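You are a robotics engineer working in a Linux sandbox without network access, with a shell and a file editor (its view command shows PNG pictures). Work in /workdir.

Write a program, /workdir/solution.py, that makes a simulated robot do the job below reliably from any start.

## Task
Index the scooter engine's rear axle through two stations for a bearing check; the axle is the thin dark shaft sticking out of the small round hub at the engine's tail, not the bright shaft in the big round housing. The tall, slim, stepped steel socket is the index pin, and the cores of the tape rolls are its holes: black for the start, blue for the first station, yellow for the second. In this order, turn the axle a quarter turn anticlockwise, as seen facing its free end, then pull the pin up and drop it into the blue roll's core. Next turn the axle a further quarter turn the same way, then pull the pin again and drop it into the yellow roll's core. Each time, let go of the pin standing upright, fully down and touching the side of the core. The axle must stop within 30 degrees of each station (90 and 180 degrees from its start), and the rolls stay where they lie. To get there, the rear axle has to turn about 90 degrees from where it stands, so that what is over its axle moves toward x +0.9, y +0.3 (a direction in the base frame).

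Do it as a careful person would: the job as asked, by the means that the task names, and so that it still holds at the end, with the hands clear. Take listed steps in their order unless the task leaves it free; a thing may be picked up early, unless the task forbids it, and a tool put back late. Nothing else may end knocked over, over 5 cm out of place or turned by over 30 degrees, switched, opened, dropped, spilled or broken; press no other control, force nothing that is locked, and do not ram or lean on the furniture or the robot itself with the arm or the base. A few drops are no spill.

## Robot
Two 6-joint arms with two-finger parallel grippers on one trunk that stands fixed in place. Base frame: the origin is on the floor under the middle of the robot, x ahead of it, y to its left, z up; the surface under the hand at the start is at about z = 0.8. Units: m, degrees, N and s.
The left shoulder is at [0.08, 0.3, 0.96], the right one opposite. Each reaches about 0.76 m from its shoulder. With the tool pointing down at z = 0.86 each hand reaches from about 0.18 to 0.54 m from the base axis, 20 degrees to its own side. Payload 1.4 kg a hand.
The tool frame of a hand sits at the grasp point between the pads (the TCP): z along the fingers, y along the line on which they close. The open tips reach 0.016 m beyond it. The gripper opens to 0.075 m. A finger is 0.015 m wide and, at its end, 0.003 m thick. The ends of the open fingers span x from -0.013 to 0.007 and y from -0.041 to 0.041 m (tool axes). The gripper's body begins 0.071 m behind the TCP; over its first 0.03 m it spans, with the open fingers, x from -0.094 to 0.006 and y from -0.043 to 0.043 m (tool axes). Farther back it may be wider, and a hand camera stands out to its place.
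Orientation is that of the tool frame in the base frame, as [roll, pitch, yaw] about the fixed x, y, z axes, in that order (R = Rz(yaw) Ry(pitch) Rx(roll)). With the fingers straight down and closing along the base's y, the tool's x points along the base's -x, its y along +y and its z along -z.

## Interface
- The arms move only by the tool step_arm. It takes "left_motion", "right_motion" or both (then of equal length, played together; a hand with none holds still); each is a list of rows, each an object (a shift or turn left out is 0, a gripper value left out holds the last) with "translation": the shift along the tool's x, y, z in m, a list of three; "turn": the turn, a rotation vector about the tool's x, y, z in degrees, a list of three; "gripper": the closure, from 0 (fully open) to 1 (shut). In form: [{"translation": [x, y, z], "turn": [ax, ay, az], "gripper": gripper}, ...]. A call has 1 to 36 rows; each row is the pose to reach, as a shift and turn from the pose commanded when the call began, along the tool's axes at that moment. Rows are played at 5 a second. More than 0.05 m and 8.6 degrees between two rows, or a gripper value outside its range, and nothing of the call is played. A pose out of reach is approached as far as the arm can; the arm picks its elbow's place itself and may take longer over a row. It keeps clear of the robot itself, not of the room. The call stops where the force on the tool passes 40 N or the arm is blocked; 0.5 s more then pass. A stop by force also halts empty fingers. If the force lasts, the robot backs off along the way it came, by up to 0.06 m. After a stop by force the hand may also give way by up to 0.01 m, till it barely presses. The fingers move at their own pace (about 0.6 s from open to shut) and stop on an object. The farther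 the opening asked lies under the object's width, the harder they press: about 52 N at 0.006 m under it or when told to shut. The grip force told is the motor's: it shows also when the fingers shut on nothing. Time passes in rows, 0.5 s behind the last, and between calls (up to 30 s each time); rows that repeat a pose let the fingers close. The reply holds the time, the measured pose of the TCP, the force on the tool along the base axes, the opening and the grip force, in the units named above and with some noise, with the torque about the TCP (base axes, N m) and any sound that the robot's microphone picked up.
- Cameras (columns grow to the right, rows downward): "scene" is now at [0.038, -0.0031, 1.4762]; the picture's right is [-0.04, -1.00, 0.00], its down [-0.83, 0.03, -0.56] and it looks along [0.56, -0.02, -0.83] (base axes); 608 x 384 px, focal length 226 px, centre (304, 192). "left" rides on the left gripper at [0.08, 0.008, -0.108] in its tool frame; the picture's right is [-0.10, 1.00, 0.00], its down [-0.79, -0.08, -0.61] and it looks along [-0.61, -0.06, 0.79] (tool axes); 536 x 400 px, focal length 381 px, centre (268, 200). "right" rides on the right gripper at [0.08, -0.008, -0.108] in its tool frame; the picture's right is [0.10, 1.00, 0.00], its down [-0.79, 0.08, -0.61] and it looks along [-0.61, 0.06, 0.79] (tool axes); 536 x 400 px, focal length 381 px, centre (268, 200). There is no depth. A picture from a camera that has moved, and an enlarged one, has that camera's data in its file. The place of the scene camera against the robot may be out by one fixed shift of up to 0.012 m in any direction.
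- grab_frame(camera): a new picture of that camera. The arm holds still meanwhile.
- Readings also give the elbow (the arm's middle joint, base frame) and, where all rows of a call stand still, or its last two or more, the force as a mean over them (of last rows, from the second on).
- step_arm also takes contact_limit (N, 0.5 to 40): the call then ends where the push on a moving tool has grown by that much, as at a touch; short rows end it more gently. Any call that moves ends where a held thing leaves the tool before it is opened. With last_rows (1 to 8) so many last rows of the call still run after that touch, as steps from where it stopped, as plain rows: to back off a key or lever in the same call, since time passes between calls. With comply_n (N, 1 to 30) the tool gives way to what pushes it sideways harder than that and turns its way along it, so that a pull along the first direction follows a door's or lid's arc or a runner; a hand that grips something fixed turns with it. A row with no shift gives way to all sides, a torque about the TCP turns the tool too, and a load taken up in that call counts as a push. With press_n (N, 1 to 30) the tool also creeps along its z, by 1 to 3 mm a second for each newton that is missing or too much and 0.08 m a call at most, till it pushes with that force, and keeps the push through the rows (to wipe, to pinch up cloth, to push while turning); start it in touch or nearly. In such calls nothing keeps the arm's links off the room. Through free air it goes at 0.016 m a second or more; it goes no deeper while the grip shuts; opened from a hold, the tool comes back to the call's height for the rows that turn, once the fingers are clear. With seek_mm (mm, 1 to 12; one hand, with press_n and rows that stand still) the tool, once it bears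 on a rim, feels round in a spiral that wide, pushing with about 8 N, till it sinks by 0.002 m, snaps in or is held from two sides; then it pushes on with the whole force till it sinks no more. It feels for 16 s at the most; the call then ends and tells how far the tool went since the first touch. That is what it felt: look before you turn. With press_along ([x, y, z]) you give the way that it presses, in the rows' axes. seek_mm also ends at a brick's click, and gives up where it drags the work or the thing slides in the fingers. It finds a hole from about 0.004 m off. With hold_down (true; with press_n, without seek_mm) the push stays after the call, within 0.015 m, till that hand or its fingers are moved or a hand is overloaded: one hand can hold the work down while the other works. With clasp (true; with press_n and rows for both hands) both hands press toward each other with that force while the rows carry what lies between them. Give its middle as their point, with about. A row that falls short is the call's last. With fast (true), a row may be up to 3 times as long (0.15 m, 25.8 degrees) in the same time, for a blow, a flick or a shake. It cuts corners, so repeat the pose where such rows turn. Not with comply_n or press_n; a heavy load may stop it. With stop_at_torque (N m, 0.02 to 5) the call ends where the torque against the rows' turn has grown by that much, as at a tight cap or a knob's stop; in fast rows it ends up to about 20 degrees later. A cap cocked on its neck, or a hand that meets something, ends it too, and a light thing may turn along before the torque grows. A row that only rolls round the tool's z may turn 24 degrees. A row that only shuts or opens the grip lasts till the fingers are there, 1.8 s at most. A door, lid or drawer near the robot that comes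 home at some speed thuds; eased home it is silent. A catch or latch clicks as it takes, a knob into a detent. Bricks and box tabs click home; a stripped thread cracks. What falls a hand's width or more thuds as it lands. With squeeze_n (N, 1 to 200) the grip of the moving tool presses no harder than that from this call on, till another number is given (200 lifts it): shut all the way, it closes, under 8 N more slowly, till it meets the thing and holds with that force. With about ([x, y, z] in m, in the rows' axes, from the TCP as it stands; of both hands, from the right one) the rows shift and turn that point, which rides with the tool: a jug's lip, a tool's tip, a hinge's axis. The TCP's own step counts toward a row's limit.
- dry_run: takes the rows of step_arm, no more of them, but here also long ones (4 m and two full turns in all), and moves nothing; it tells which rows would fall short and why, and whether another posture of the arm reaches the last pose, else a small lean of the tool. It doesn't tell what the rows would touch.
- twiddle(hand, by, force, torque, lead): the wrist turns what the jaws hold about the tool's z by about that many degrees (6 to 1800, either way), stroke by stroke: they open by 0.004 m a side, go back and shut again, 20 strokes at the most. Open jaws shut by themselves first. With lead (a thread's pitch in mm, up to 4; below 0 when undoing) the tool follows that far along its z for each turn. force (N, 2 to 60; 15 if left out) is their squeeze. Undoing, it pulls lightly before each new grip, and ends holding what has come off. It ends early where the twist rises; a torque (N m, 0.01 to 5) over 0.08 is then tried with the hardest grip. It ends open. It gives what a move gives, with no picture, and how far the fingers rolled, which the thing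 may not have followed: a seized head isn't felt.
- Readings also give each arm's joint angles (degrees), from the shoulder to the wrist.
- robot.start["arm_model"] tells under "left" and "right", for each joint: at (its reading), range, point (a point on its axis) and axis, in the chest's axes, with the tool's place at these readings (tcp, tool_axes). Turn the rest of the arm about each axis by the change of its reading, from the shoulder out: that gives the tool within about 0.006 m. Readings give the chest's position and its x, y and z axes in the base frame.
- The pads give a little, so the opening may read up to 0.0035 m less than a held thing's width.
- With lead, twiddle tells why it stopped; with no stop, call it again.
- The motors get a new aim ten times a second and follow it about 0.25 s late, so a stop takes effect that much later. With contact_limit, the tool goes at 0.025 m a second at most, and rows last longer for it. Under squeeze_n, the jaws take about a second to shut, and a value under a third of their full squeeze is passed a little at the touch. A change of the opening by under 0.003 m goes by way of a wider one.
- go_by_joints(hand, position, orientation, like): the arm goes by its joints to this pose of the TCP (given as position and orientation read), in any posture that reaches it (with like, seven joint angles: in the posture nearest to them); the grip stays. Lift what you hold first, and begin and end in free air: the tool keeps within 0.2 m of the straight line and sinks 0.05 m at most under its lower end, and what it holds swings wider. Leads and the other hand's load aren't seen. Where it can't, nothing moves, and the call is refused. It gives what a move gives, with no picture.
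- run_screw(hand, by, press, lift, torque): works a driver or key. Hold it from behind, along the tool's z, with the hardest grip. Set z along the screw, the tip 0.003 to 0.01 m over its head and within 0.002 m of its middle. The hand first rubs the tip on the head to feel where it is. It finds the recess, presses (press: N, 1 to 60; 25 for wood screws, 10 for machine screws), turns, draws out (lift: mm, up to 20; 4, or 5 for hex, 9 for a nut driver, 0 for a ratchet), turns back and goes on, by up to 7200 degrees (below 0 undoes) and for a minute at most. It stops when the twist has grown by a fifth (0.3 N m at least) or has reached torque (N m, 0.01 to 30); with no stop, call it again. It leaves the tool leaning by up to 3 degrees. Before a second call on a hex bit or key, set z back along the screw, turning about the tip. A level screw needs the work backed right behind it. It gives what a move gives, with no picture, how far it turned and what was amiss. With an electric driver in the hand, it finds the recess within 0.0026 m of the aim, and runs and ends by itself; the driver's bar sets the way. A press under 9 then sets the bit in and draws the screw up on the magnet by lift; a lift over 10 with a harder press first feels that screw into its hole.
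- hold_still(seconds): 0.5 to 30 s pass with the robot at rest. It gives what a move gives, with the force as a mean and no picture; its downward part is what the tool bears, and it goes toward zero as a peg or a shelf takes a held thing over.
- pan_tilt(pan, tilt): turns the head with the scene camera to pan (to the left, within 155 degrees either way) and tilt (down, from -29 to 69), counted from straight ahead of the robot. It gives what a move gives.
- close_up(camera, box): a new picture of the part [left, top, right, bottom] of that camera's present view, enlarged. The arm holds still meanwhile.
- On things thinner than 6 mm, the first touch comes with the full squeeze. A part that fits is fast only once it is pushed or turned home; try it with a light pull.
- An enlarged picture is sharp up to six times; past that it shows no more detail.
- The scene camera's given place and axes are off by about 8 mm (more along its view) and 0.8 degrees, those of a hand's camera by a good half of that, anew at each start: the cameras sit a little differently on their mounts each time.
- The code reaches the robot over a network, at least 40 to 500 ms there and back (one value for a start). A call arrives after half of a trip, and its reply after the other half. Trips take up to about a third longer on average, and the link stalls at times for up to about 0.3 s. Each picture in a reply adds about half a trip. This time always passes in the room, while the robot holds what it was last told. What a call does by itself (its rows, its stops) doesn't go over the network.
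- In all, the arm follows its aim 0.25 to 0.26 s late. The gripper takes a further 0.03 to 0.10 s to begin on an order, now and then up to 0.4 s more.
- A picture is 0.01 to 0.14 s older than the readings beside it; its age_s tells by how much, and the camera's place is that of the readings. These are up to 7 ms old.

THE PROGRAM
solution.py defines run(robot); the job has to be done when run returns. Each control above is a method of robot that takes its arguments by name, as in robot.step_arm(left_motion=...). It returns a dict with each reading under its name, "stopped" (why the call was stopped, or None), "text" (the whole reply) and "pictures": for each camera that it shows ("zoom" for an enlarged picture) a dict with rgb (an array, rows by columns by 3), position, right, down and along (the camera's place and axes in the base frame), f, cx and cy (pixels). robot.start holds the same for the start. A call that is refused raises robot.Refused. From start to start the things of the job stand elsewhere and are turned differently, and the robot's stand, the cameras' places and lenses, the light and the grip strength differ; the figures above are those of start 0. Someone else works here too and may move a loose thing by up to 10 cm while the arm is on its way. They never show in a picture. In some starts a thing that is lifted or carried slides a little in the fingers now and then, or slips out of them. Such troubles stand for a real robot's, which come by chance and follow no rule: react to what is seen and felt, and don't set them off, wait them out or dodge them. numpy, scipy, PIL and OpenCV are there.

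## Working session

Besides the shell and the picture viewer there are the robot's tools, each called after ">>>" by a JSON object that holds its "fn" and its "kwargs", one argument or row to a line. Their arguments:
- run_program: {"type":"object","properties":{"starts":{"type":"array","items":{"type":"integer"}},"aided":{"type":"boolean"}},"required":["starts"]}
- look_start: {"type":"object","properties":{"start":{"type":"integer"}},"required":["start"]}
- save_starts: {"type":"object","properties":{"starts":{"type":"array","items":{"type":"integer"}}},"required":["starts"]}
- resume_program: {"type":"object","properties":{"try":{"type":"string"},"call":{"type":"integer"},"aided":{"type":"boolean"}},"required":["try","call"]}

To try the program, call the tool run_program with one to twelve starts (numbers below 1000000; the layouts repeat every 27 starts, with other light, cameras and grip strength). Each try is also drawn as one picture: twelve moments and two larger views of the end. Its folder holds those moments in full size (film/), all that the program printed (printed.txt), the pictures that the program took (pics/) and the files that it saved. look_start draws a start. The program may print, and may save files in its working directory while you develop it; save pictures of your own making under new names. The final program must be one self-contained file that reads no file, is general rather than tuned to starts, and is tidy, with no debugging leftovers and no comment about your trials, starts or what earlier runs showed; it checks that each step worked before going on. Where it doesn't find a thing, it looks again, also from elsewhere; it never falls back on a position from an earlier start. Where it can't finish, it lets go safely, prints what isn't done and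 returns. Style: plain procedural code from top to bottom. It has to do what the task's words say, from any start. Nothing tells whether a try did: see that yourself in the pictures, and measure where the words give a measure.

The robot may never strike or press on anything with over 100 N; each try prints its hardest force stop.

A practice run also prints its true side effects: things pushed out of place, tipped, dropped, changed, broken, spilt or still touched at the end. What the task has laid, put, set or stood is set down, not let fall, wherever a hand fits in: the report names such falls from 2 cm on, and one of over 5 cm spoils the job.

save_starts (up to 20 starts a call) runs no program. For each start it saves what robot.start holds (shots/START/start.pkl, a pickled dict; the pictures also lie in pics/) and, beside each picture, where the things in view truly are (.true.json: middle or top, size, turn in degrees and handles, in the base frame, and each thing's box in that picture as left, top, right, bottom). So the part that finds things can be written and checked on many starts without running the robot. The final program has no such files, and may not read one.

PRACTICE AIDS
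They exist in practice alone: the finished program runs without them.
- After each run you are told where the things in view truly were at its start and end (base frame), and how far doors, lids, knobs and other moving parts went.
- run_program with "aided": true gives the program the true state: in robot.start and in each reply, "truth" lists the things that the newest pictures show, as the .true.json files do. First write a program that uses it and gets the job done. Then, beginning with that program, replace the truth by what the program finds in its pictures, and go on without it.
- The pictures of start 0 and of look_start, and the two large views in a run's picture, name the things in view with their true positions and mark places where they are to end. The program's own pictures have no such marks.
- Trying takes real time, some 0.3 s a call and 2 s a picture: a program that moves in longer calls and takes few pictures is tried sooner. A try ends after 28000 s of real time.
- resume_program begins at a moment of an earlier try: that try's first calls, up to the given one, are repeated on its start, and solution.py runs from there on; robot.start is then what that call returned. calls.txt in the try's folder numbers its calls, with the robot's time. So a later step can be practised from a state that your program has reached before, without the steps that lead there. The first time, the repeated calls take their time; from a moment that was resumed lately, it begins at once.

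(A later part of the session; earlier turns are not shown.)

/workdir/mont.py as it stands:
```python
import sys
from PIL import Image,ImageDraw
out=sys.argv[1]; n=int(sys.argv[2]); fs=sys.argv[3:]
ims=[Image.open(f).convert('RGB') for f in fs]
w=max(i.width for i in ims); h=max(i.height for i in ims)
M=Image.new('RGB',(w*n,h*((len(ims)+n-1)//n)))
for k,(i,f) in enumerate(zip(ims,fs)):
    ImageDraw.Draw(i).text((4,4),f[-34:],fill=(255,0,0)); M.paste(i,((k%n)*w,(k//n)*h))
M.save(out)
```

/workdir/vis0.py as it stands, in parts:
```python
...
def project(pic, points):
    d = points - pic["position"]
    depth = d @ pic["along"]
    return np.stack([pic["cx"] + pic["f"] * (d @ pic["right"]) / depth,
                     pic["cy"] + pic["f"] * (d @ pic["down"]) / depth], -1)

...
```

```bash
cd /workdir; mkdir -p src; cat > src/10_base.py <<'E'
"""Index a scooter engine's rear axle through two stations, moving the index pin from roll to roll.

The arms are soft and their readings are a few millimetres and degrees off, so the head camera only
says roughly where things are. Each hand then fits a 3-D outline of the thing to its own camera's
picture and moves relative to that. Units: metres, degrees, seconds.
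"""
from types import SimpleNamespace

import cv2
import numpy as np
from scipy import ndimage
from scipy.optimize import least_squares
from scipy.spatial.transform import Rotation

UP = np.array([0.0, 0.0, 1.0])
BENCH = 0.8

# The robot.
SIDE = {"left": 1, "right": -1}
UPPER_ARM, FOREARM, ELBOW_OFFSET, WRIST, TOOL_LENGTH, TOOL_OFFSET = 0.264, 0.245, 0.06, 0.074, 0.1663, 0.044
ELBOW_STRAIGHT = np.degrees(np.arctan2(ELBOW_OFFSET, FOREARM))
JOINT_LOW = np.array([-140, -80, ELBOW_STRAIGHT + 12, -85, 8, -108])
JOINT_HIGH = np.array([140, 110, 168, 85, 172, 108])
DEAD_BAND = np.array([0.2, 0.55, 0.4, 0.4, 0.2, 0.2])
OPENING = 0.075
FINGER_OUTLINE = np.array([[-24.2, 0, -8.0], [-5.6, 0, 15.4], [5.2, 0, 15.7],
                           [8.2, 1.1, 12.0], [8.2, 5.9, -14.2], [8.2, 16.4, -39.2]]) / 1000

# The engine's tail: rings on the hub's face as (radius, +1 if brighter outside), and the axle.
HUB_RINGS = ((0.0282, 1), (0.0318, -1), (0.0473, 1), (0.0505, -1))
AXLE_LENGTH, AXLE_RADIUS, AXLE_DIMPLE, AXLE_HEIGHT = 0.0315, 0.008, 0.0027, 0.109


class Trouble(Exception):
    """A step cannot be finished."""


# ---------------------------------------------------------------------------------- geometry

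def unit(vector):
    return np.asarray(vector, float) / np.linalg.norm(vector)


def turned(vector):
    """Rotation matrix of a rotation vector in degrees."""
    return Rotation.from_rotvec(vector, degrees=True).as_matrix()


def turn_between(first, second):
    """Rotation vector in degrees that takes the axes first to the axes second."""
    return Rotation.from_matrix(second @ first.T).as_rotvec(degrees=True)


def across(axis):
    """Two unit vectors that are square to the axis and to each other."""
    first = unit(np.cross(axis, UP if abs(axis[2]) < 0.8 else [1.0, 0, 0]))
    return first, np.cross(axis, first)


def leaned(axis, lean):
    """The axis, leaned sideways by two small angles in radians."""
    first, second = across(axis)
    return unit(axis + lean[0] * first + lean[1] * second)


def flat(vector, axis=UP):
    """The part of a vector that is square to the axis."""
    return vector - (vector @ axis) * axis


E
cat > src/20_fit.py <<'E'
# ---------------------------------------------------------------------------------- fitting outlines
# An outline is an array of edge samples: each has its place, its direction and the way to its bright side.

def project(pic, points):
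    offset = points - pic["position"]
    depth = offset @ pic["along"]
    return np.stack([pic["cx"] + pic["f"] * (offset @ pic["right"]) / depth,
                     pic["cy"] + pic["f"] * (offset @ pic["down"]) / depth], -1)


def ring(centre, axis, radius, sign, count=48):
    first, second = across(axis)
    angle = np.arange(count)[:, None] * 2 * np.pi / count
    out = np.cos(angle) * first + np.sin(angle) * second
    return np.stack([centre + radius * out, np.cross(axis, out), sign * out], 1)


def segment(start, end, bright, count):
    points = start + (np.arange(count)[:, None] + 0.5) / count * (end - start)
    return np.stack([points, np.tile(unit(end - start), (count, 1)), np.tile(bright, (count, 1))], 1)


def shifted(outline, shift):
    return outline + np.array([shift, np.zeros(3), np.zeros(3)])


def in_picture(pic, outline):
    """The pixels of an outline, and its normals toward the bright side."""
    at = project(pic, outline[:, 0])
    along = project(pic, outline[:, 0] + 1e-4 * outline[:, 1]) - at
    bright = project(pic, outline[:, 0] + 1e-4 * outline[:, 2]) - at
    normal = along[:, ::-1] * [1, -1] / np.linalg.norm(along, axis=1, keepdims=True)
    return at, normal * np.sign((normal * bright).sum(1, keepdims=True))


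def channel(pic, weights=(1 / 3, 1 / 3, 1 / 3)):
    """A mix of the colours on a log scale, so that edges count alike in light and in shade."""
    mix = cv2.GaussianBlur(pic["rgb"].astype(np.float32), (0, 0), 0.8) @ np.float32(weights)
    return np.log(np.maximum(mix, 0) + 12)


def sample(image, at):
    return ndimage.map_coordinates(image, [at[..., 1] - 0.5, at[..., 0] - 0.5], order=1, mode="nearest")


def edge_directions(image, blur):
    """The image's gradient, cut to about unit length wherever there is a clear edge."""
    down, right = np.gradient(cv2.GaussianBlur(image, (0, 0), blur))
    size = np.hypot(right, down) + 0.03
    return right / size, down / size


def search(pic, image, outline, spread, depths=(0.0,), blur=1.2):
    """Slide an outline over the picture by up to spread pixels; return the best score and its shift."""
    size = 2 * spread + 1
    right, down = (np.pad(part, size) for part in edge_directions(image, blur))
    middle = outline[:, 0].mean(0)
    best_score, best_shift = -1.0, np.zeros(3)
    for depth in depths:
        shift = depth * unit(middle - pic["position"])
        at, normal = in_picture(pic, shifted(outline, shift))
        votes = np.zeros((size, size), np.float32)
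        for (u, v), (nu, nv) in zip(np.floor(at).astype(int) + size - spread, normal):
            if 0 <= u <= right.shape[1] - size and 0 <= v <= right.shape[0] - size:
                votes += nu * right[v:v + size, u:u + size] + nv * down[v:v + size, u:u + size]
        v, u = np.unravel_index(votes.argmax(), votes.shape)
        if votes[v, u] / len(at) > best_score:
            pixel = (middle + shift - pic["position"]) @ pic["along"] / pic["f"]
            best_score = votes[v, u] / len(at)
            best_shift = shift + pixel * ((u - spread) * pic["right"] + (v - spread) * pic["down"])
    return best_score, best_shift


def snap(image, at, normal, reach):
    """For each sample the steepest rising edge within reach pixels, and whether there is one."""
    steps = np.arange(-reach - 0.5, reach + 0.6, 0.25)
    profile = sample(image, at[:, None] + steps[:, None] * normal[:, None])
    slope = profile[:, 4:] - profile[:, :-4]
    peak = slope.argmax(1)
    inner = np.clip(peak, 2, slope.shape[1] - 3)
    low, top, high = (slope[np.arange(len(at)), inner + k] for k in (-2, 0, 2))
    fine = 0.25 * np.clip((high - low) / np.maximum(2 * top - low - high, 1e-6), -1, 1)
    inside = ((at > 2) & (at < np.array(image.shape[::-1]) - 2)).all(1)
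    return at + (steps[2:-2][inner] + fine)[:, None] * normal, inside & (peak == inner) & (top > 0.03)


def fit(pic, image, model, loose, reaches=(4, 2.5, 2)):
    """Fit the parameters of model(x), which start at 0 and may stray by about loose, to the edges.

    Returns them with the share of the outline that lies on an edge.
    """
    loose = np.array(loose, float)
    x = np.zeros(len(loose))
    for reach in reaches:
        at, normal = in_picture(pic, model(x * loose))
        edge, found = snap(image, at, normal, reach)

        def misfit(x):
            off = ((project(pic, model(x * loose)[:, 0]) - edge) * normal).sum(1)[found] / (0.25 * reach)
            return np.r_[np.sign(off) * np.sqrt(np.log1p(off ** 2)), 0.5 * x]

        result = least_squares(misfit, x, ftol=1e-4)
        x = result.x
    return x * loose, (np.abs(result.fun[:found.sum()]) < 1.3).sum() / len(found)


E
cat > src/30_arm.py <<'E'
# ---------------------------------------------------------------------------------- the arms
# A pose is (place, axes) of a tool. Joint angles are six numbers, from the shoulder to the wrist.

def shoulder(hand):
    return np.array([0.06, 0.3 * SIDE[hand], 0.9602])


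def links(hand, q):
    """The shoulder, elbow and two wrist points, the last wrist joint's axis, and the tool's pose."""
    side = SIDE[hand]
    axes = turned([0, 0, -side * q[0]])
    points = [shoulder(hand) + 0.02 * axes[:, 0]]
    for angle, link in zip(q[1:4], ([0, 0, UPPER_ARM], [-ELBOW_OFFSET, 0, FOREARM], [0, 0, WRIST])):
        axes = axes @ turned([0, angle, 0])
        points.append(points[-1] + axes @ link)
    tool = axes @ turned([-side * (q[4] - 90), 0, 0]) @ turned([0, 0, -side * q[5]])
    return points, -axes[:, 0], (points[-1] + tool @ [TOOL_OFFSET, 0, TOOL_LENGTH], tool)


def pose_of(hand, q):
    return links(hand, q)[2]


def joints_for(hand, pose):
    """The joint angles of a pose with the elbow up; beyond reach, those of the stretched arm."""
    place, axes = pose
    side = SIDE[hand]
    reach = place - axes @ [TOOL_OFFSET, 0, TOOL_LENGTH] - shoulder(hand)
    out = unit(flat(reach))
    hinge = np.cross(UP, out)
    last = unit(flat(axes[:, 2], hinge))
    wrist = reach - 0.02 * out - WRIST * last
    forearm = np.hypot(FOREARM, ELBOW_OFFSET)
    bend = np.arccos(np.clip((wrist @ wrist - UPPER_ARM ** 2 - forearm ** 2) / (2 * UPPER_ARM * forearm), -1, 1))
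    lift = np.arctan2(wrist @ out, wrist[2]) - np.arctan2(forearm * np.sin(bend), UPPER_ARM + forearm * np.cos(bend))
    elbow = bend + np.radians(ELBOW_STRAIGHT)
    pitch = (np.arctan2(last @ out, last[2]) - lift - elbow + np.pi) % (2 * np.pi) - np.pi
    unrolled = np.cross(hinge, last)
    roll = np.arctan2(axes[:, 0] @ np.cross(axes[:, 2], unrolled), axes[:, 0] @ unrolled)
    return np.degrees([-side * np.arctan2(out[1], out[0]), lift, elbow, pitch,
                       np.pi / 2 + side * np.arcsin(axes[:, 2] @ hinge), -side * roll])


def measured(bot, hand):
    axes = Rotation.from_euler("xyz", bot.reading[hand + "_orientation"], degrees=True).as_matrix()
    return np.array(bot.reading[hand + "_position"], float), axes


def finger_gap(bot, hand):
    return bot.reading[hand + "_finger_gap"]


def play(bot, hand, poses, closures=None, **options):
    """Move through poses, one a row. Returns False if the arm was stopped on the way."""
    for first in range(0, len(poses), 36):
        place, axes = bot.aim[hand]
        rows = [{"translation": (axes.T @ (to - place)).tolist(), "turn": (axes.T @ turn_between(axes, to_axes)).tolist()}
                for to, to_axes in poses[first:first + 36]]
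        for row, closure in zip(rows, [] if closures is None else closures[first:]):
            row["gripper"] = float(closure)
        bot.reading = bot.robot.step_arm(**{hand + "_motion": rows}, **options)
        if bot.reading["stopped"]:
            bot.aim[hand] = measured(bot, hand)
            return False
        bot.aim[hand] = poses[first + len(rows) - 1]
    return True


def straight(start, end, step=0.02, turn=5.0):
    """Poses on the straight line from start to end."""
    shift, swing = end[0] - start[0], turn_between(start[1], end[1])
    count = int(max(np.linalg.norm(shift) / step, np.linalg.norm(swing) / turn)) + 1
    return [(start[0] + shift * share, turned(swing * share) @ start[1]) for share in np.arange(1, count + 1) / count]


def set_fingers(bot, hand, *gaps, **options):
    """Bring the fingers to each of these openings in turn."""
    return play(bot, hand, [bot.aim[hand]] * len(gaps), [1 - gap / OPENING for gap in gaps], **options)


def nudge(bot, hand, target, step=0.01):
    """One move toward a target reading. Each joint that has to move is led across its friction."""
    now = joints_for(hand, measured(bot, hand))
    wanted = joints_for(hand, target) - now
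    lead = joints_for(hand, bot.aim[hand]) - now
    way = np.sign(wanted)
    lead = np.where(np.abs(wanted) > 0.06, way * np.clip(way * lead, 0.8 * DEAD_BAND, 3 * DEAD_BAND), 0.8 * lead)
    return play(bot, hand, straight(bot.aim[hand], pose_of(hand, now + wanted + lead), step))


def settle(bot, hand, target, tolerance=0.001, tries=6, step=0.01):
    """Bring the reading to the target pose. Returns False if the arm was stopped."""
    for _ in range(tries):
        place, axes = measured(bot, hand)
        if np.linalg.norm(target[0] - place) < tolerance and np.linalg.norm(turn_between(axes, target[1])) < 700 * tolerance:
            break
        if not nudge(bot, hand, target, step):
            return False
    return True


def slacken(bot, hand):
    """Aim at where the tool is, so that the arm stops pushing."""
    return play(bot, hand, straight(bot.aim[hand], measured(bot, hand)))


E
cat > src/40_cam.py <<'E'
# ---------------------------------------------------------------------------------- the hand cameras

def hand_picture(bot, hand, around=None, radius=0.0):
    """A picture of a hand camera, with its place corrected; enlarged to a ball of space if one is given."""
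    if around is None:
        pic = dict(bot.robot.grab_frame(camera=hand)["pictures"][hand])
    else:
        pic = enlarged(bot, hand, hand_view(bot, hand), around, radius)
    pic["position"] = pic["position"] - measured(bot, hand)[1] @ bot.camera_shift[hand]
    return pic


def hand_view(bot, hand):
    """Where a hand camera is now, without taking a picture."""
    first = bot.robot.start["pictures"][hand]
    (place, axes), (first_place, first_axes) = measured(bot, hand), bot.first_pose[hand]
    swing = axes @ first_axes.T
    return dict(first, position=place + swing @ (first["position"] - first_place) - axes @ bot.camera_shift[hand],
                **{name: swing @ first[name] for name in ("right", "down", "along")})


def enlarged(bot, camera, view, around, radius):
    """A close-up that just holds a ball of space."""
    size = np.array(view["rgb"].shape[1::-1])
    share = 2 * radius * view["f"] / ((around - view["position"]) @ view["along"]) / size[1]
    half = np.clip(share, 1 / 6, 1) * size / 2
    middle = np.clip(project(view, around), half, size - half)
    box = np.r_[middle - half, middle + half].round().astype(int).tolist()
    return dict(bot.robot.close_up(camera=camera, box=box)["pictures"]["zoom"])


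def finger_outline(pose, gap):
    place, axes = pose
    parts = []
    for side in (-1, 1):
        corners = place + ((FINGER_OUTLINE + [0, gap / 2, 0]) * [1, side, 1]) @ axes.T
        outward = side * axes[:, 1]
        for k, (bright, count) in enumerate(((-outward, 12), (-outward, 4), (axes[:, 2], 2), (outward, 10), (outward, 10))):
            parts.append(segment(corners[k], corners[k + 1], bright, count))
    return np.concatenate(parts)


def fit_fingers(pic, pose):
    """How far the open fingers appear from where they should (tool axes), and how well they fit."""
    place, axes = pose
    image = channel(pic, (1.3, 0, -0.6))
    _, shift = search(pic, image, finger_outline(pose, OPENING), 30, np.arange(-0.02, 0.0201, 0.002))
    x, quality = fit(pic, image, lambda x: finger_outline((place + shift + x[:3], turned(x[3:]) @ axes), OPENING),
                     [0.005] * 3 + [0.3] * 3)
    return axes.T @ (shift + x[:3]), quality


E
cat > src/50_hub.py <<'E'
# ---------------------------------------------------------------------------------- the axle

def hub_outline(centre, axis):
    return np.concatenate([ring(centre, axis, radius, sign, 60) for radius, sign in HUB_RINGS])


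def tip_outline(tip, axis):
    return np.concatenate([ring(tip, axis, AXLE_DIMPLE, 1, 20), ring(tip, axis, AXLE_RADIUS - 0.001, -1, 12)])


def fit_hub(pic, centre, axis, spread):
    """The middle of the hub's face and the axle's direction, seen from about end-on; None if not seen."""
    image = channel(pic)
    depths = np.arange(-spread, spread + 1e-6, 0.004)
    score, shift = search(pic, image, hub_outline(centre, axis), int(spread * 2200), depths)
    x, quality = fit(pic, image, lambda x: hub_outline(centre + shift + x[:3], leaned(axis, x[3:])), [0.005] * 3 + [0.03] * 2)
    centre = centre + shift + x[:3]
    tip_score, shift = search(pic, image, tip_outline(centre + AXLE_LENGTH * axis, axis), 14, blur=0.8)
    tip = centre + AXLE_LENGTH * axis + shift
    x, _ = fit(pic, image, lambda x: ring(tip + x, axis, AXLE_DIMPLE, 1, 20), [0.0005] * 3, (2,))
    sight = unit(tip + x - pic["position"])
    tip = pic["position"] + sight * (centre + AXLE_LENGTH * axis - pic["position"]) @ axis / (sight @ axis)
    DBG('hub', score, quality, tip_score)
    if quality < 0.3 or tip_score < 0.3:
        return None
    return centre, unit(tip - centre)


def axle_grip(centre, axis, turn, slant):
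    """The tool's pose on the axle. turn: the camera's side, from straight up; slant: the tool against the axle."""
    side = turned(turn * axis) @ unit(flat(UP, axis))
    ahead = -axis * np.cos(np.radians(slant)) + side * np.sin(np.radians(slant))
    x = unit(flat(side, ahead))
    return centre + (AXLE_LENGTH - 0.006) * axis - 0.001 * x, np.c_[x, np.cross(ahead, x), ahead]


E
sed -i 's|tip = pic\["position"\] + sight \* (centre + AXLE_LENGTH \* axis - pic\["position"\]) @ axis / (sight @ axis)|tip = pic["position"] + sight * ((centre + AXLE_LENGTH * axis - pic["position"]) @ axis) / (sight @ axis)|' src/50_hub.py
cat > dbg.py <<'E'

import warnings, json
warnings.simplefilter('ignore')
np.set_printoptions(precision=4,suppress=True,linewidth=220)
def DBG(*a): print('   ',*[np.round(x,3) if isinstance(x,(float,np.floating)) else x for x in a])
def truth(r,name): return [t for t in r.get('truth',[]) if t['name']==name]
def mm(v): return np.round(np.array(v)*1000,1)
E
cat > dev.py <<'E'
import glob, pickle, os, sys, json, time
from PIL import Image
exec(''.join(open(f).read() for f in sorted(glob.glob('/workdir/src/*.py')))+open('/workdir/dbg.py').read())
def load(f):
    f=f[:-4] if f.endswith('.png') else f
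    p=json.load(open(f+'.json')); p={k:(np.array(v) if isinstance(v,list) else v) for k,v in p.items()}
    p['rgb']=np.array(Image.open(f+'.png').convert('RGB')); return p
def draw(p,curves,k=2,gamma=0.8):
    im=cv2.resize((255*(p['rgb']/255.)**gamma).astype(np.uint8),None,fx=k,fy=k,interpolation=cv2.INTER_CUBIC)
    for j,C in enumerate(curves):
        C=np.array(C); C=C[:,0] if C.ndim==3 else C
        for u,v in (project(p,C) if C.shape[-1]==3 else C): cv2.circle(im,(int(u*k),int(v*k)),1,[(0,255,0),(255,0,255),(0,255,255)][j%3],-1)
    return im
def sheet(ims,n,out='my/a.png'):
    h=max(i.shape[0] for i in ims); w=max(i.shape[1] for i in ims); M=np.zeros((h*((len(ims)+n-1)//n),w*n,3),np.uint8)
    for k,i in enumerate(ims): M[(k//n)*h:(k//n)*h+i.shape[0],(k%n)*w:(k%n)*w+i.shape[1]]=i
    Image.fromarray(M).save(out)
Ss=sorted(int(x) for x in os.listdir('/workdir/shots') if os.path.exists(f'/workdir/shots/{x}/start.pkl'))
def shot(s): return pickle.load(open(f'/workdir/shots/{s}/start.pkl','rb'))
E
cat > t1.py <<'E'
from dev import *
a=unit([-0.326,0.945,0]); c=np.array([0.758,-0.287,0.909])
for h in SIDE: print(joints_for(h,pose_of(h,[10,30,70,20,60,35])))
ims=[]
for f in sorted(glob.glob('runs/006_start0/pics/0[012]*_right.png'))[2:]:
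    p=load(f); t=time.time(); r=fit_hub(p,c,a,0.04); print(f,mm(r[0]-c),r[1],time.time()-t)
    ims.append(draw(p,[hub_outline(*r),tip_outline(r[0]+AXLE_LENGTH*r[1],r[1])])[:600,100:760])
sheet(ims[:6],3)
Q=[]
for s in Ss:
    d=shot(s); b=SimpleNamespace(reading=d)
    Q.append([fit_fingers(d['pictures'][h],measured(b,h))[1] for h in SIDE])
print(np.round(Q,2).T)
E
python3 t1.py
```

```text
[10. 30. 70. 20. 60. 35.]
[10. 30. 70. 20. 60. 35.]
    hub 0.658 0.725 0.435
runs/006_start0/pics/009_right.png [  2.1  -8.1 -10.6] [-0.3205  0.9465 -0.0372] 0.6901652812957764
    hub 0.737 0.771 0.76
runs/006_start0/pics/011_right.png [ 7.6 -3.4 -9.7] [-0.3144  0.949  -0.0244] 0.6721248626708984
    hub 0.724 0.758 0.769
runs/006_start0/pics/013_right.png [ 10.3  -2.7 -11.6] [-0.3139  0.9493 -0.0179] 0.7514815330505371
    hub 0.745 0.771 0.851
runs/006_start0/pics/016_right.png [ 8.7 -2.9 -9.1] [-0.3199  0.9473 -0.0191] 0.7437236309051514
    hub 0.743 0.783 0.832
runs/006_start0/pics/018_right.png [ 6.3 -2.9 -6.5] [-0.3328  0.9426 -0.0267] 0.7564587593078613
    hub 0.692 0.742 0.766
runs/006_start0/pics/020_right.png [ 7.1 -3.9 -9.3] [-0.3173  0.948  -0.0259] 0.7016274929046631
    hub 0.73 0.788 0.765
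runs/006_start0/pics/023_right.png [ 10.2  -2.3 -11.5] [-0.3169  0.9483 -0.0156] 0.7083039283752441
[[1.   0.99 1.   1.   1.   0.99 0.99 0.97 1.   0.99 0.99 1.   0.97 0.95 1.   0.92 1.   1.   1.   1.   1.   1.   0.97 1.   1.   0.99 1.   0.93 0.95]
 [0.97 0.89 0.99 0.99 1.   0.84 0.87 0.87 0.79 0.89 0.83 0.89 0.87 0.84 0.99 0.87 0.95 0.93 0.64 0.87 0.87 0.89 0.84 0.99 0.96 0.92 0.97 0.86 0.84]]
```

View /workdir/my/a.png

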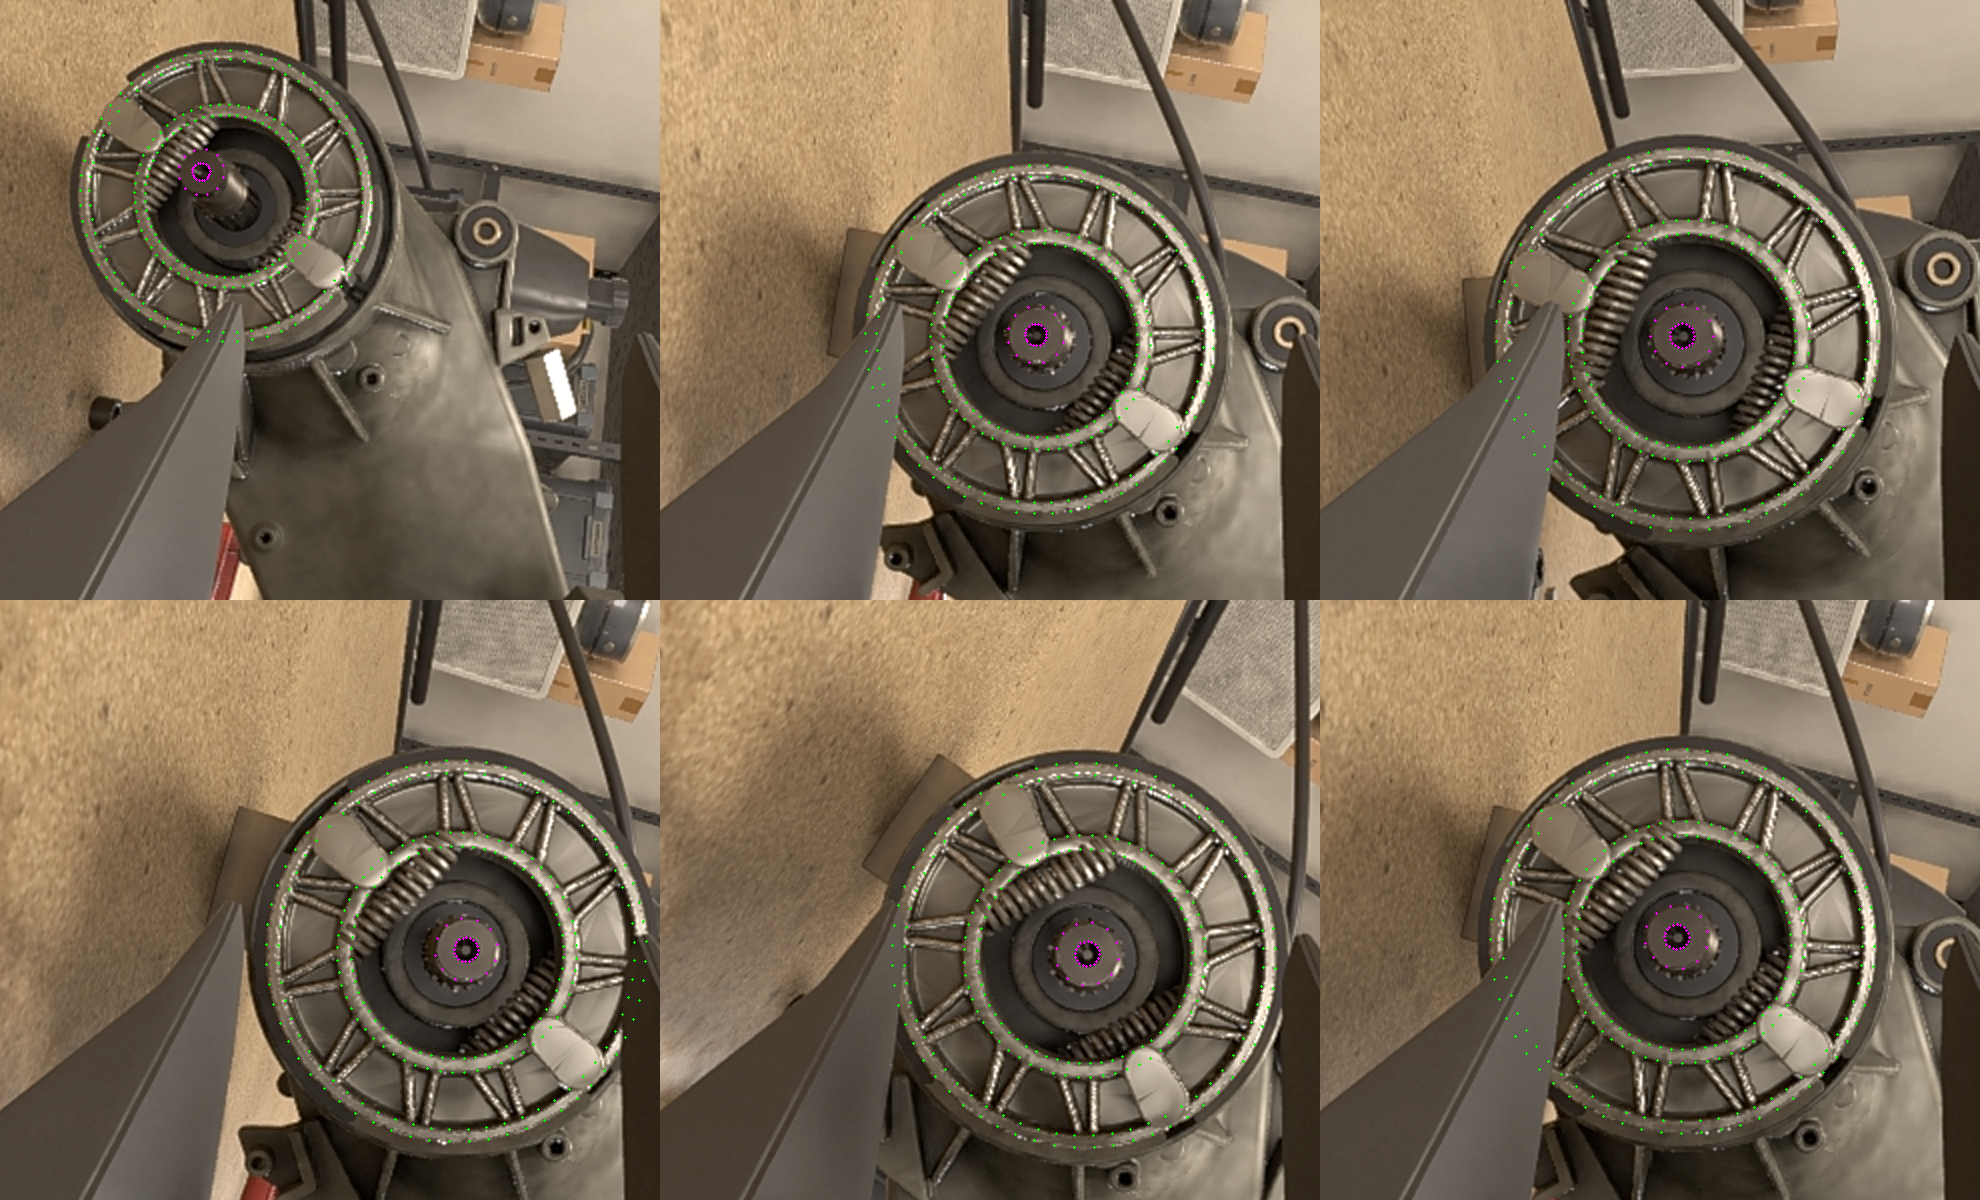

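```bash
cd /workdir; cat > main.py <<'E'
def down(az,tilt):
    e=np.array([np.cos(np.radians(az)),np.sin(np.radians(az)),0]); t=np.radians(tilt)
    z=-UP*np.cos(t)+e*np.sin(t); x=-e*np.cos(t)-UP*np.sin(t)
    return np.c_[x,np.cross(z,x),z]
def jmove(bot,h,pose):
    q0=joints_for(h,bot.aim[h]); q1=joints_for(h,pose); n=int(np.abs(q1-q0).max()/3.5)+2
    return play(bot,h,[pose_of(h,q0+(q1-q0)*t) for t in np.arange(1,n+1)/n])
def st(bot,h,tag):
    r=bot.reading; p,R=measured(bot,h); t=truth(r,'rear axle')
    print(f'{tag:8s} t',r['time'],r['stopped'],'ANG',t[0]['now'] if t else None,'off',mm(R.T@(p-bot.aim[h][0])),np.round(R.T@turn_between(bot.aim[h][1],R),1),'F',r[h+'_ft_force'],'gap',r[h+'_finger_gap'],r[h+'_finger_force'])
def setup(robot):
    bot=SimpleNamespace(robot=robot,reading=robot.start,camera_shift={})
    bot.aim={h:measured(bot,h) for h in SIDE}; bot.first_pose=dict(bot.aim)
    for h in SIDE:
        bot.camera_shift[h],q=fit_fingers(robot.start['pictures'][h],bot.aim[h]); print(h,mm(bot.camera_shift[h]),q)
    return bot
def run(robot):
    bot=setup(robot)
    t=truth(robot.start,'rear axle')[0]; a=unit([-0.326,0.945,0]); c=np.array(t['centre'])
    h='right'; beta=35
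    bot.reading=robot.pan_tilt(pan=-10,tilt=42); sc=robot.grab_frame(camera='scene')['pictures']['scene']
    p,R=bot.aim[h]; play(bot,h,straight((p,R),(np.array([p[0]-0.03,p[1]+0.03,1.02]),R)))
    jmove(bot,h,(np.array([0.35,c[1]+0.17,1.08]),down(30,20)))
    p,R=axle_grip(c,a,100,beta)
    jmove(bot,h,(p+0.09*a+[-0.05,0,0.06],R))
    for k in range(4):
        if k==0:
            p,R=axle_grip(c,a,85,beta); play(bot,h,straight(bot.aim[h],(p+0.05*a,R))); st(bot,h,'pre')
            c,a=fit_hub(hand_picture(bot,h),c,a,0.04)
            p,R=axle_grip(c,a,85,beta); settle(bot,h,(p+0.03*a,R),0.003)
        for i in range(4):
            c,a=fit_hub(hand_picture(bot,h),c,a,0.012); p,R=axle_grip(c,a,85,beta); m=measured(bot,h)
            print('  err',mm(R.T@(p-m[0])),turn_between(m[1],R).round(1),mm(c),a)
            if np.linalg.norm(p-m[0])<0.002: break
            settle(bot,h,(p,R)); st(bot,h,'settled')
        hand_picture(bot,h,c+0.02*a,0.02)
        slacken(bot,h); st(bot,h,'slack')
        set_fingers(bot,h,0.03,0.02,0.0,0.0,0.0); st(bot,h,'closed')
        slacken(bot,h); st(bot,h,'slack')
        r=fit_hub(hand_picture(bot,h),c,a,0.012)
        if k==0: enlarged(bot,'scene',sc,c+0.03*a,0.07)
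        p,R=measured(bot,h); g=c+(AXLE_LENGTH-0.006)*a; g=axle_grip(c,a,85,beta); g=p+R@(g[1].T@(c+(AXLE_LENGTH-0.006)*a-g[0]))
        arc=lambda d:(g+turned(d*a)@(p-g),turned(d*a)@R)
        for lo in (0,15,30):
            play(bot,h,[arc(lo+d) for d in (3,6,9,12,15)]); st(bot,h,f'turn{lo+15}')
        print('  read turn',turn_between(R,measured(bot,h)[1])@a)
        r=fit_hub(hand_picture(bot,h),c,a,0.012)
        slacken(bot,h); st(bot,h,'slack')
        set_fingers(bot,h,0.025,0.04,0.075); st(bot,h,'open')
        c,a=fit_hub(hand_picture(bot,h),c,a,0.012)
        hand_picture(bot,h,c+0.02*a,0.02)
        play(bot,h,[axle_grip(c,a,d,beta) for d in np.arange(125,84,-4)]); st(bot,h,'back')
E
cat > build.sh <<'E'
#!/bin/bash
cd /workdir; cat src/*.py dbg.py main.py > solution.py
E
chmod +x build.sh; ./build.sh
```

```text
(no output)
```

>>> {"fn": "run_program", "kwargs": {
  "starts": [0],
  "aided": true
}}

```text
start 0: the program ran to its end; ended at 108 s after 89 calls; force stops 0; side effects: none; picture: runs/008_start0/film.png
truly, at the start (base frame, m): rear axle middle [0.758, -0.287, 0.909], turned to 0.0 degrees (shut 0.0, open 360.0); deep socket middle [0.45, 0.05, 0.84], turned -90.0 degrees; insulating tape middle [0.345, -0.037, 0.809], turned -49.0 degrees; insulating tape middle [0.378, -0.164, 0.809], turned 148.0 degrees; centre stand middle [0.412, -0.456, 0.905], turned to -0.0 degrees (shut 85.0, open 0.0); long string of old sealant middle [0.504, -0.453, 0.802]; short string of old sealant middle [0.511, -0.448, 0.802]; grey hose middle [0.584, -0.208, 0.844]; gearbox cover middle [0.597, 0.339, 0.807], turned -86.0 degrees; water pump pliers middle [0.631, -0.434, 0.809], turned -90.0 degrees; insulating tape middle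 [0.45, 0.05, 0.809], turned -90.0 degrees; pliers handle middle [0.628, -0.418, 0.81], turned to -0.0 degrees (shut -3.0, open 28.0); grease brush middle [0.63, 0.14, 0.808], turned 2.0 degrees; battery pack middle [0.65, 0.45, 0.822], turned -90.0 degrees; piston middle [0.67, 0.19, 0.823], turned -70.0 degrees; scooter engine middle [0.631, -0.476, 1.034], turned -161.0 degrees
truly, at the end (base frame, m): rear axle middle [0.758, -0.287, 0.909], turned to 184.0 degrees (shut 0.0, open 360.0); deep socket middle [0.45, 0.05, 0.84], turned -90.0 degrees; insulating tape middle [0.345, -0.037, 0.809], turned -49.0 degrees; insulating tape middle [0.378, -0.164, 0.809], turned 148.0 degrees; grey hose middle [0.584, -0.208, 0.844]; gearbox cover middle [0.597, 0.339, 0.807], turned -86.0 degrees; pliers handle middle [0.628, -0.418, 0.81], turned to -0.0 degrees (shut -3.0, open 28.0); wooden block under the engine's tail middle [0.828, -0.453, 0.826], turned -161.0 degrees; brake cable middle [0.973, -0.248, 0.865]; scooter engine middle [0.631, -0.476, 1.034], turned -161.0 degrees; insulating tape middle [0.45, 0.05, 0.809], turned -90.0 degrees; grease brush middle [0.63, 0.14, 0.808], turned 2.0 degrees; crankshaft middle [0.514, -0.378, 1.063], turned to -0.0 degrees (shut 0.0, open 360.0); battery pack middle [0.65, 0.45, 0.822], turned -90.0 degrees; piston middle [0.67, 0.19, 0.823], turned -70.0 degrees; carburettor float bowl middle [0.7, 0.27, 0.813], turned -78.0 degrees
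truly, parts that move: rear axle turns from 0 (shut) to 360 (open) degrees: 0 at the start, -0.3 to 184 on the way, 184 at the end; centre stand turns from 85 (shut) to 0 (open) degrees: -0 at the start, -0 to -0 on the way, -0 at the end; pliers handle turns from -3 (shut) to 28 (open) degrees: -0 at the start, -0 to -0 on the way, -0 at the end; engine spark plug turns from 0 (shut) to 360 (open) degrees: 0 at the start, 0 to 0 on the way, 0 at the end; crankshaft turns from 0 (shut) to 360 (open) degrees: -0 at the start, -0 to -0 on the way, -0 at the end
 0.866
  err [ 0.8 -1.1 -0. ] [0.2 0.1 0. ] [ 771.8 -287.7  896.3] [-0.3142  0.9494 -0.0053]
slack    t 71.5 None ANG 94.7 off [ 0.5  0.8 -0.8] [-0.1  0.1  0.1] F [0.6, 0.5, -0.3] gap 0.0745 0.0
closed   t 74.0 None ANG 94.5 off [ 1.3 -0.  -0.9] [ 0.   0.3 -0.3] F [-0.1, 0.4, 1.1] gap 0.0155 51.8
slack    t 74.9 None ANG 94.5 off [ 0.3 -0.  -0.2] [0.  0.1 0. ] F [0.4, 0.2, -0.6] gap 0.0155 51.8
    hub 0.548 0.588 0.897
turn15   t 77.1 None ANG 106.1 off [-1.4 -0.4 -0.6] [-1.1 -0.8  1.4] F [-7.6, -0.4, 0.4] gap 0.0155 52.3
turn30   t 78.9 None ANG 122.1 off [-3.6 -1.  -1.6] [-0.2 -2.3 -0.2] F [-1.6, 2.1, 1.3] gap 0.0155 52.3
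turn45   t 80.6 None ANG 139.6 off [-5.7 -1.8 -3.3] [ 0.8 -1.5 -2.1] F [-0.4, 0.4, 1.2] gap 0.0155 51.8
  read turn 47.14033876613661
    hub 0.581 0.567 0.916
slack    t 82.0 None ANG 139.7 off [-0.4  0.2 -0.4] [-0.  -0.2 -0.3] F [4.1, 1.5, -0.1] gap 0.0155 51.5
open     t 83.9 None ANG 139.7 off [ 0.6  0.2 -1. ] [-0.  -0.2 -0.1] F [0.0, -0.7, 0.2] gap 0.0745 0.1
    hub 0.647 0.625 0.899
back     t 87.6 None ANG 139.7 off [ 2.   1.5 -2.3] [ 0.3  0.1 -0.8] F [-9.6, -1.7, 6.1] gap 0.0745 0.1
    hub 0.718 0.725 0.816
  err [ 1.5 -6.6  6.7] [ 0.6 -0.7 -1.3] [ 771.5 -288.   896.3] [-0.3128  0.9497 -0.0124]
settled  t 90.2 None ANG 139.7 off [ 2.2  6.4 -1.5] [-0.5  0.4  0.1] F [-11.7, -1.7, 5.8] gap 0.0745 0.0
    hub 0.697 0.667 0.857
  err [ 0.5  0.1 -0.4] [0.3 0.3 0. ] [ 772.1 -287.6  896.3] [-0.3137  0.9495 -0.0075]
slack    t 91.8 None ANG 139.7 off [ 0.8  1.1 -0.7] [-0.1  0.1  0. ] F [1.1, 0.2, 0.1] gap 0.0745 0.1
closed   t 94.0 None ANG 139.3 off [ 0.7  1.2 -0.5] [-0.1  0.1  0.1] F [0.5, 1.6, 0.3] gap 0.0158 51.7
slack    t 95.0 None ANG 139.3 off [ 0.4 -0.  -0.3] [0. 0. 0.] F [-0.5, 0.0, 0.8] gap 0.0158 51.6
    hub 0.552 0.567 0.91
turn15   t 97.1 None ANG 150.4 off [-1.8 -0.2 -0.7] [-0.9 -0.9  1.3] F [-2.0, 0.8, -2.7] gap 0.0155 51.9
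turn30   t 98.9 None ANG 166.5 off [-3.5 -1.  -1.5] [-0.3 -1.8  0.1] F [-8.5, 0.1, 0.6] gap 0.0155 51.9
turn45   t 100.7 None ANG 184.0 off [-5.  -2.2 -2.8] [ 0.6 -1.3 -1.9] F [-5.6, 0.2, 1.3] gap 0.0155 51.8
  read turn 46.90396922733673
    hub 0.558 0.562 0.92
slack    t 102.0 None ANG 184.0 off [-0.2  0.1 -0.7] [ 0.1 -0.2 -0.2] F [0.2, 0.3, 0.2] gap 0.0155 52.6
open     t 103.9 None ANG 184.0 off [ 0.3  0.  -0.9] [ 0.1 -0.1  0.1] F [-2.9, -1.0, -0.3] gap 0.0745 0.1
    hub 0.654 0.642 0.896
back     t 107.7 None ANG 184.0 off [ 1.2  1.9 -2. ] [ 0.3 -0.2 -0.8] F [-5.5, -1.0, 3.0] gap 0.0745 0.1
```

```bash
cd /workdir; cat $(ls -d runs/* | tail -1)/printed.txt | sed 's/  */ /g' | head -60
```

```text
left [-2.7 1.6 -4.1] 1.0
right [-1.8 0.7 -0.4] 0.9736842105263158
pre t 16.3 None ANG 0.0 off [ 1. 3.1 -1.8] [ 0.3 -0. -0.5] F [-8.0, -1.9, 4.0] gap 0.075 0.0
 hub 0.744 0.762 0.773
 hub 0.739 0.754 0.847
 err [-14.3 -0.4 26.7] [ 1.2 0.5 -0.5] [ 771.5 -287.6 896.6] [-0.3141 0.9494 -0.0042]
settled t 21.8 None ANG 0.0 off [ 1.5 -4.3 -1.7] [ 0.4 0.2 -0.1] F [4.8, 2.0, -2.0] gap 0.075 0.1
 hub 0.694 0.654 0.821
 err [0.6 0.8 0.4] [0.1 0. 0.4] [ 771.7 -287.5 897. ] [-0.319 0.9478 -0.0014]
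slack t 23.5 None ANG 0.0 off [ 0.4 -0.4 -0.3] [0. 0.1 0. ] F [4.4, 0.2, -1.0] gap 0.075 0.0
closed t 25.6 None ANG -0.3 off [ 0.5 1.1 -0.2] [-0.2 0.2 0.2] F [1.8, 1.0, -0.5] gap 0.0158 51.9
slack t 26.5 None ANG -0.3 off [ 0.4 -0. -0.3] [0. 0. 0.] F [-1.0, -0.5, -0.5] gap 0.0158 52.2
 hub 0.554 0.575 0.903
turn15 t 29.0 None ANG 14.1 off [-1.8 -0. -0.8] [-0.9 -1.2 0.8] F [-1.2, 1.0, -0.5] gap 0.0155 52.3
turn30 t 30.8 None ANG 30.2 off [-3.7 -0.7 -2. ] [-0.4 -1.7 -0.3] F [-8.5, 0.1, -0.1] gap 0.0155 51.7
turn45 t 32.5 None ANG 48.0 off [-5.2 -1.8 -3.4] [ 0.5 -1.2 -2. ] F [-15.6, -3.6, 2.1] gap 0.0155 52.2
 read turn 46.885455656467734
 hub 0.579 0.579 0.917
slack t 33.9 None ANG 48.2 off [-0.2 0.6 -1. ] [-0. -0.2 -0.4] F [0.4, -0.4, 0.3] gap 0.0155 52.4
open t 35.8 None ANG 48.2 off [-0.2 0.4 -1. ] [ 0.1 -0.1 -0.1] F [3.6, 0.9, 0.7] gap 0.0745 0.1
 hub 0.646 0.629 0.9
back t 39.5 None ANG 48.2 off [ 0.8 2.8 -1.7] [ 0.2 0.1 -0.4] F [-9.2, -0.5, 3.4] gap 0.0745 0.0
 hub 0.699 0.679 0.852
 err [ 3. -7.7 6.4] [ 0.4 -0.4 -1.5] [ 771.4 -288.3 896.3] [-0.311 0.9504 -0.0088]
settled t 46.1 None ANG 48.2 off [ -0.5 -10.3 -1.4] [ 0.9 0.3 -0.8] F [-7.4, -1.7, 2.6] gap 0.0745 0.0
 hub 0.69 0.667 0.856
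 err [ 1.5 1.7 -0.1] [ 0.4 -0. 0.4] [ 772.1 -285. 896.8] [-0.3202 0.9473 -0.0054]
settled t 50.4 None ANG 48.2 off [ -2.3 -11.2 0.1] [ 0.8 -0.1 -0.6] F [3.8, 0.9, -2.7] gap 0.0745 0.0
 hub 0.697 0.667 0.845
 err [-0.3 0.1 -0.4] [ 0.1 0.1 -0.1] [ 772. -284.7 897.3] [-0.322 0.9467 -0.004 ]
slack t 52.1 None ANG 48.2 off [-1.5 -0.9 1.2] [ 0.1 -0.2 -0.1] F [-4.8, -0.5, 2.1] gap 0.0745 0.1
closed t 54.5 None ANG 48.1 off [-1.1 0.3 0.6] [-0.1 -0.1 -0. ] F [1.3, 0.3, -0.3] gap 0.0155 51.9
slack t 55.4 None ANG 48.1 off [-0.2 0. 0.1] [-0. -0.1 -0. ] F [0.9, 0.9, -0.1] gap 0.0155 51.8
 hub 0.544 0.575 0.896
turn15 t 57.5 None ANG 61.3 off [-2. -0.5 -0.5] [-0.8 -0.8 0.8] F [-3.2, -0.2, 0.4] gap 0.0155 52.4
turn30 t 59.3 None ANG 76.9 off [-4. -1.1 -1.3] [-0.2 -2.1 -0.2] F [1.0, 1.7, -0.9] gap 0.0155 51.8
turn45 t 61.1 None ANG 94.7 off [-5.6 -2.2 -2.6] [ 0.9 -1.2 -2.2] F [7.1, 2.0, 2.6] gap 0.0155 51.7
 read turn 47.269627851568664
 hub 0.534 0.562 0.918
slack t 62.6 None ANG 94.7 off [ 0.6 -0.3 -0.8] [ 0.1 -0.2 -0.2] F [-7.4, -1.4, -0.4] gap 0.0155 52.1
open t 64.5 None ANG 94.7 off [ 0.7 0. -0.8] [ 0.1 -0.1 0.1] F [-1.3, -0.6, 0.1] gap 0.0745 0.1
 hub 0.603 0.658 0.881
back t 68.2 None ANG 94.7 off [ 2.3 2.7 -1.9] [ 0.3 0.1 -0.3] F [-9.3, -1.0, 4.8] gap 0.0745 0.1
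 hub 0.689 0.704 0.787
 err [ 1.4 -7.3 6.2] [ 0.4 -0.3 -1. ] [ 771.5 -287.8 896.8] [-0.3143 0.9493 -0.0121]
settled t 69.8 None ANG 94.7 off [ 3.1 7.3 -1.9] [-0.3 0.4 0.4] F [-10.2, -2.5, 3.9] gap 0.0745 0.1
 hub 0.696 0.642 0.866
 err [ 0.8 -1.1 -0. ] [0.2 0.1 0. ] [ 771.8 -287.7 896.3] [-0.3142 0.9494 -0.0053]
slack t 71.5 None ANG 94.7 off [ 0.5 0.8 -0.8] [-0.1 0.1 0.1] F [0.6, 0.5, -0.3] gap 0.0745 0.0
closed t 74.0 None ANG 94.5 off [ 1.3 -0. -0.9] [ 0. 0.3 -0.3] F [-0.1, 0.4, 1.1] gap 0.0155 51.8
slack t 74.9 None ANG 94.5 off [ 0.3 -0. -0.2] [0. 0.1 0. ] F [0.4, 0.2, -0.6] gap 0.0155 51.8
 hub 0.548 0.588 0.897
turn15 t 77.1 None ANG 106.1 off [-1.4 -0.4 -0.6] [-1.1 -0.8 1.4] F [-7.6, -0.4, 0.4] gap 0.0155 52.3
turn30 t 78.9 None ANG 122.1 off [-3.6 -1. -1.6] [-0.2 -2.3 -0.2] F [-1.6, 2.1, 1.3] gap 0.0155 52.3
turn45 t 80.6 None ANG 139.6 off [-5.7 -1.8 -3.3] [ 0.8 -1.5 -2.1] F [-0.4, 0.4, 1.2] gap 0.0155 51.8
 read turn 47.14033876613661
 hub 0.581 0.567 0.916
slack t 82.0 None ANG 139.7 off [-0.4 0.2 -0.4] [-0. -0.2 -0.3] F [4.1, 1.5, -0.1] gap 0.0155 51.5
open t 83.9 None ANG 139.7 off [ 0.6 0.2 -1. ] [-0. -0.2 -0.1] F [0.0, -0.7, 0.2] gap 0.0745 0.1
 hub 0.647 0.625 0.899
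```

```bash
cd /workdir; ls runs/008_start0/pics/*.png | head -16; python3 mont.py my/a.png 3 $(ls runs/008_start0/pics/*.png | sed -n '7,12p')
```

```text
runs/008_start0/pics/000_left.png
runs/008_start0/pics/000_right.png
runs/008_start0/pics/000_scene.png
runs/008_start0/pics/002_scene.png
runs/008_start0/pics/008_right.png
runs/008_start0/pics/010_right.png
runs/008_start0/pics/014_right.png
runs/008_start0/pics/015_zoom.png
runs/008_start0/pics/020_right.png
runs/008_start0/pics/021_zoom.png
runs/008_start0/pics/026_right.png
runs/008_start0/pics/029_right.png
runs/008_start0/pics/030_zoom.png
runs/008_start0/pics/033_right.png
runs/008_start0/pics/041_right.png
runs/008_start0/pics/047_right.png
```

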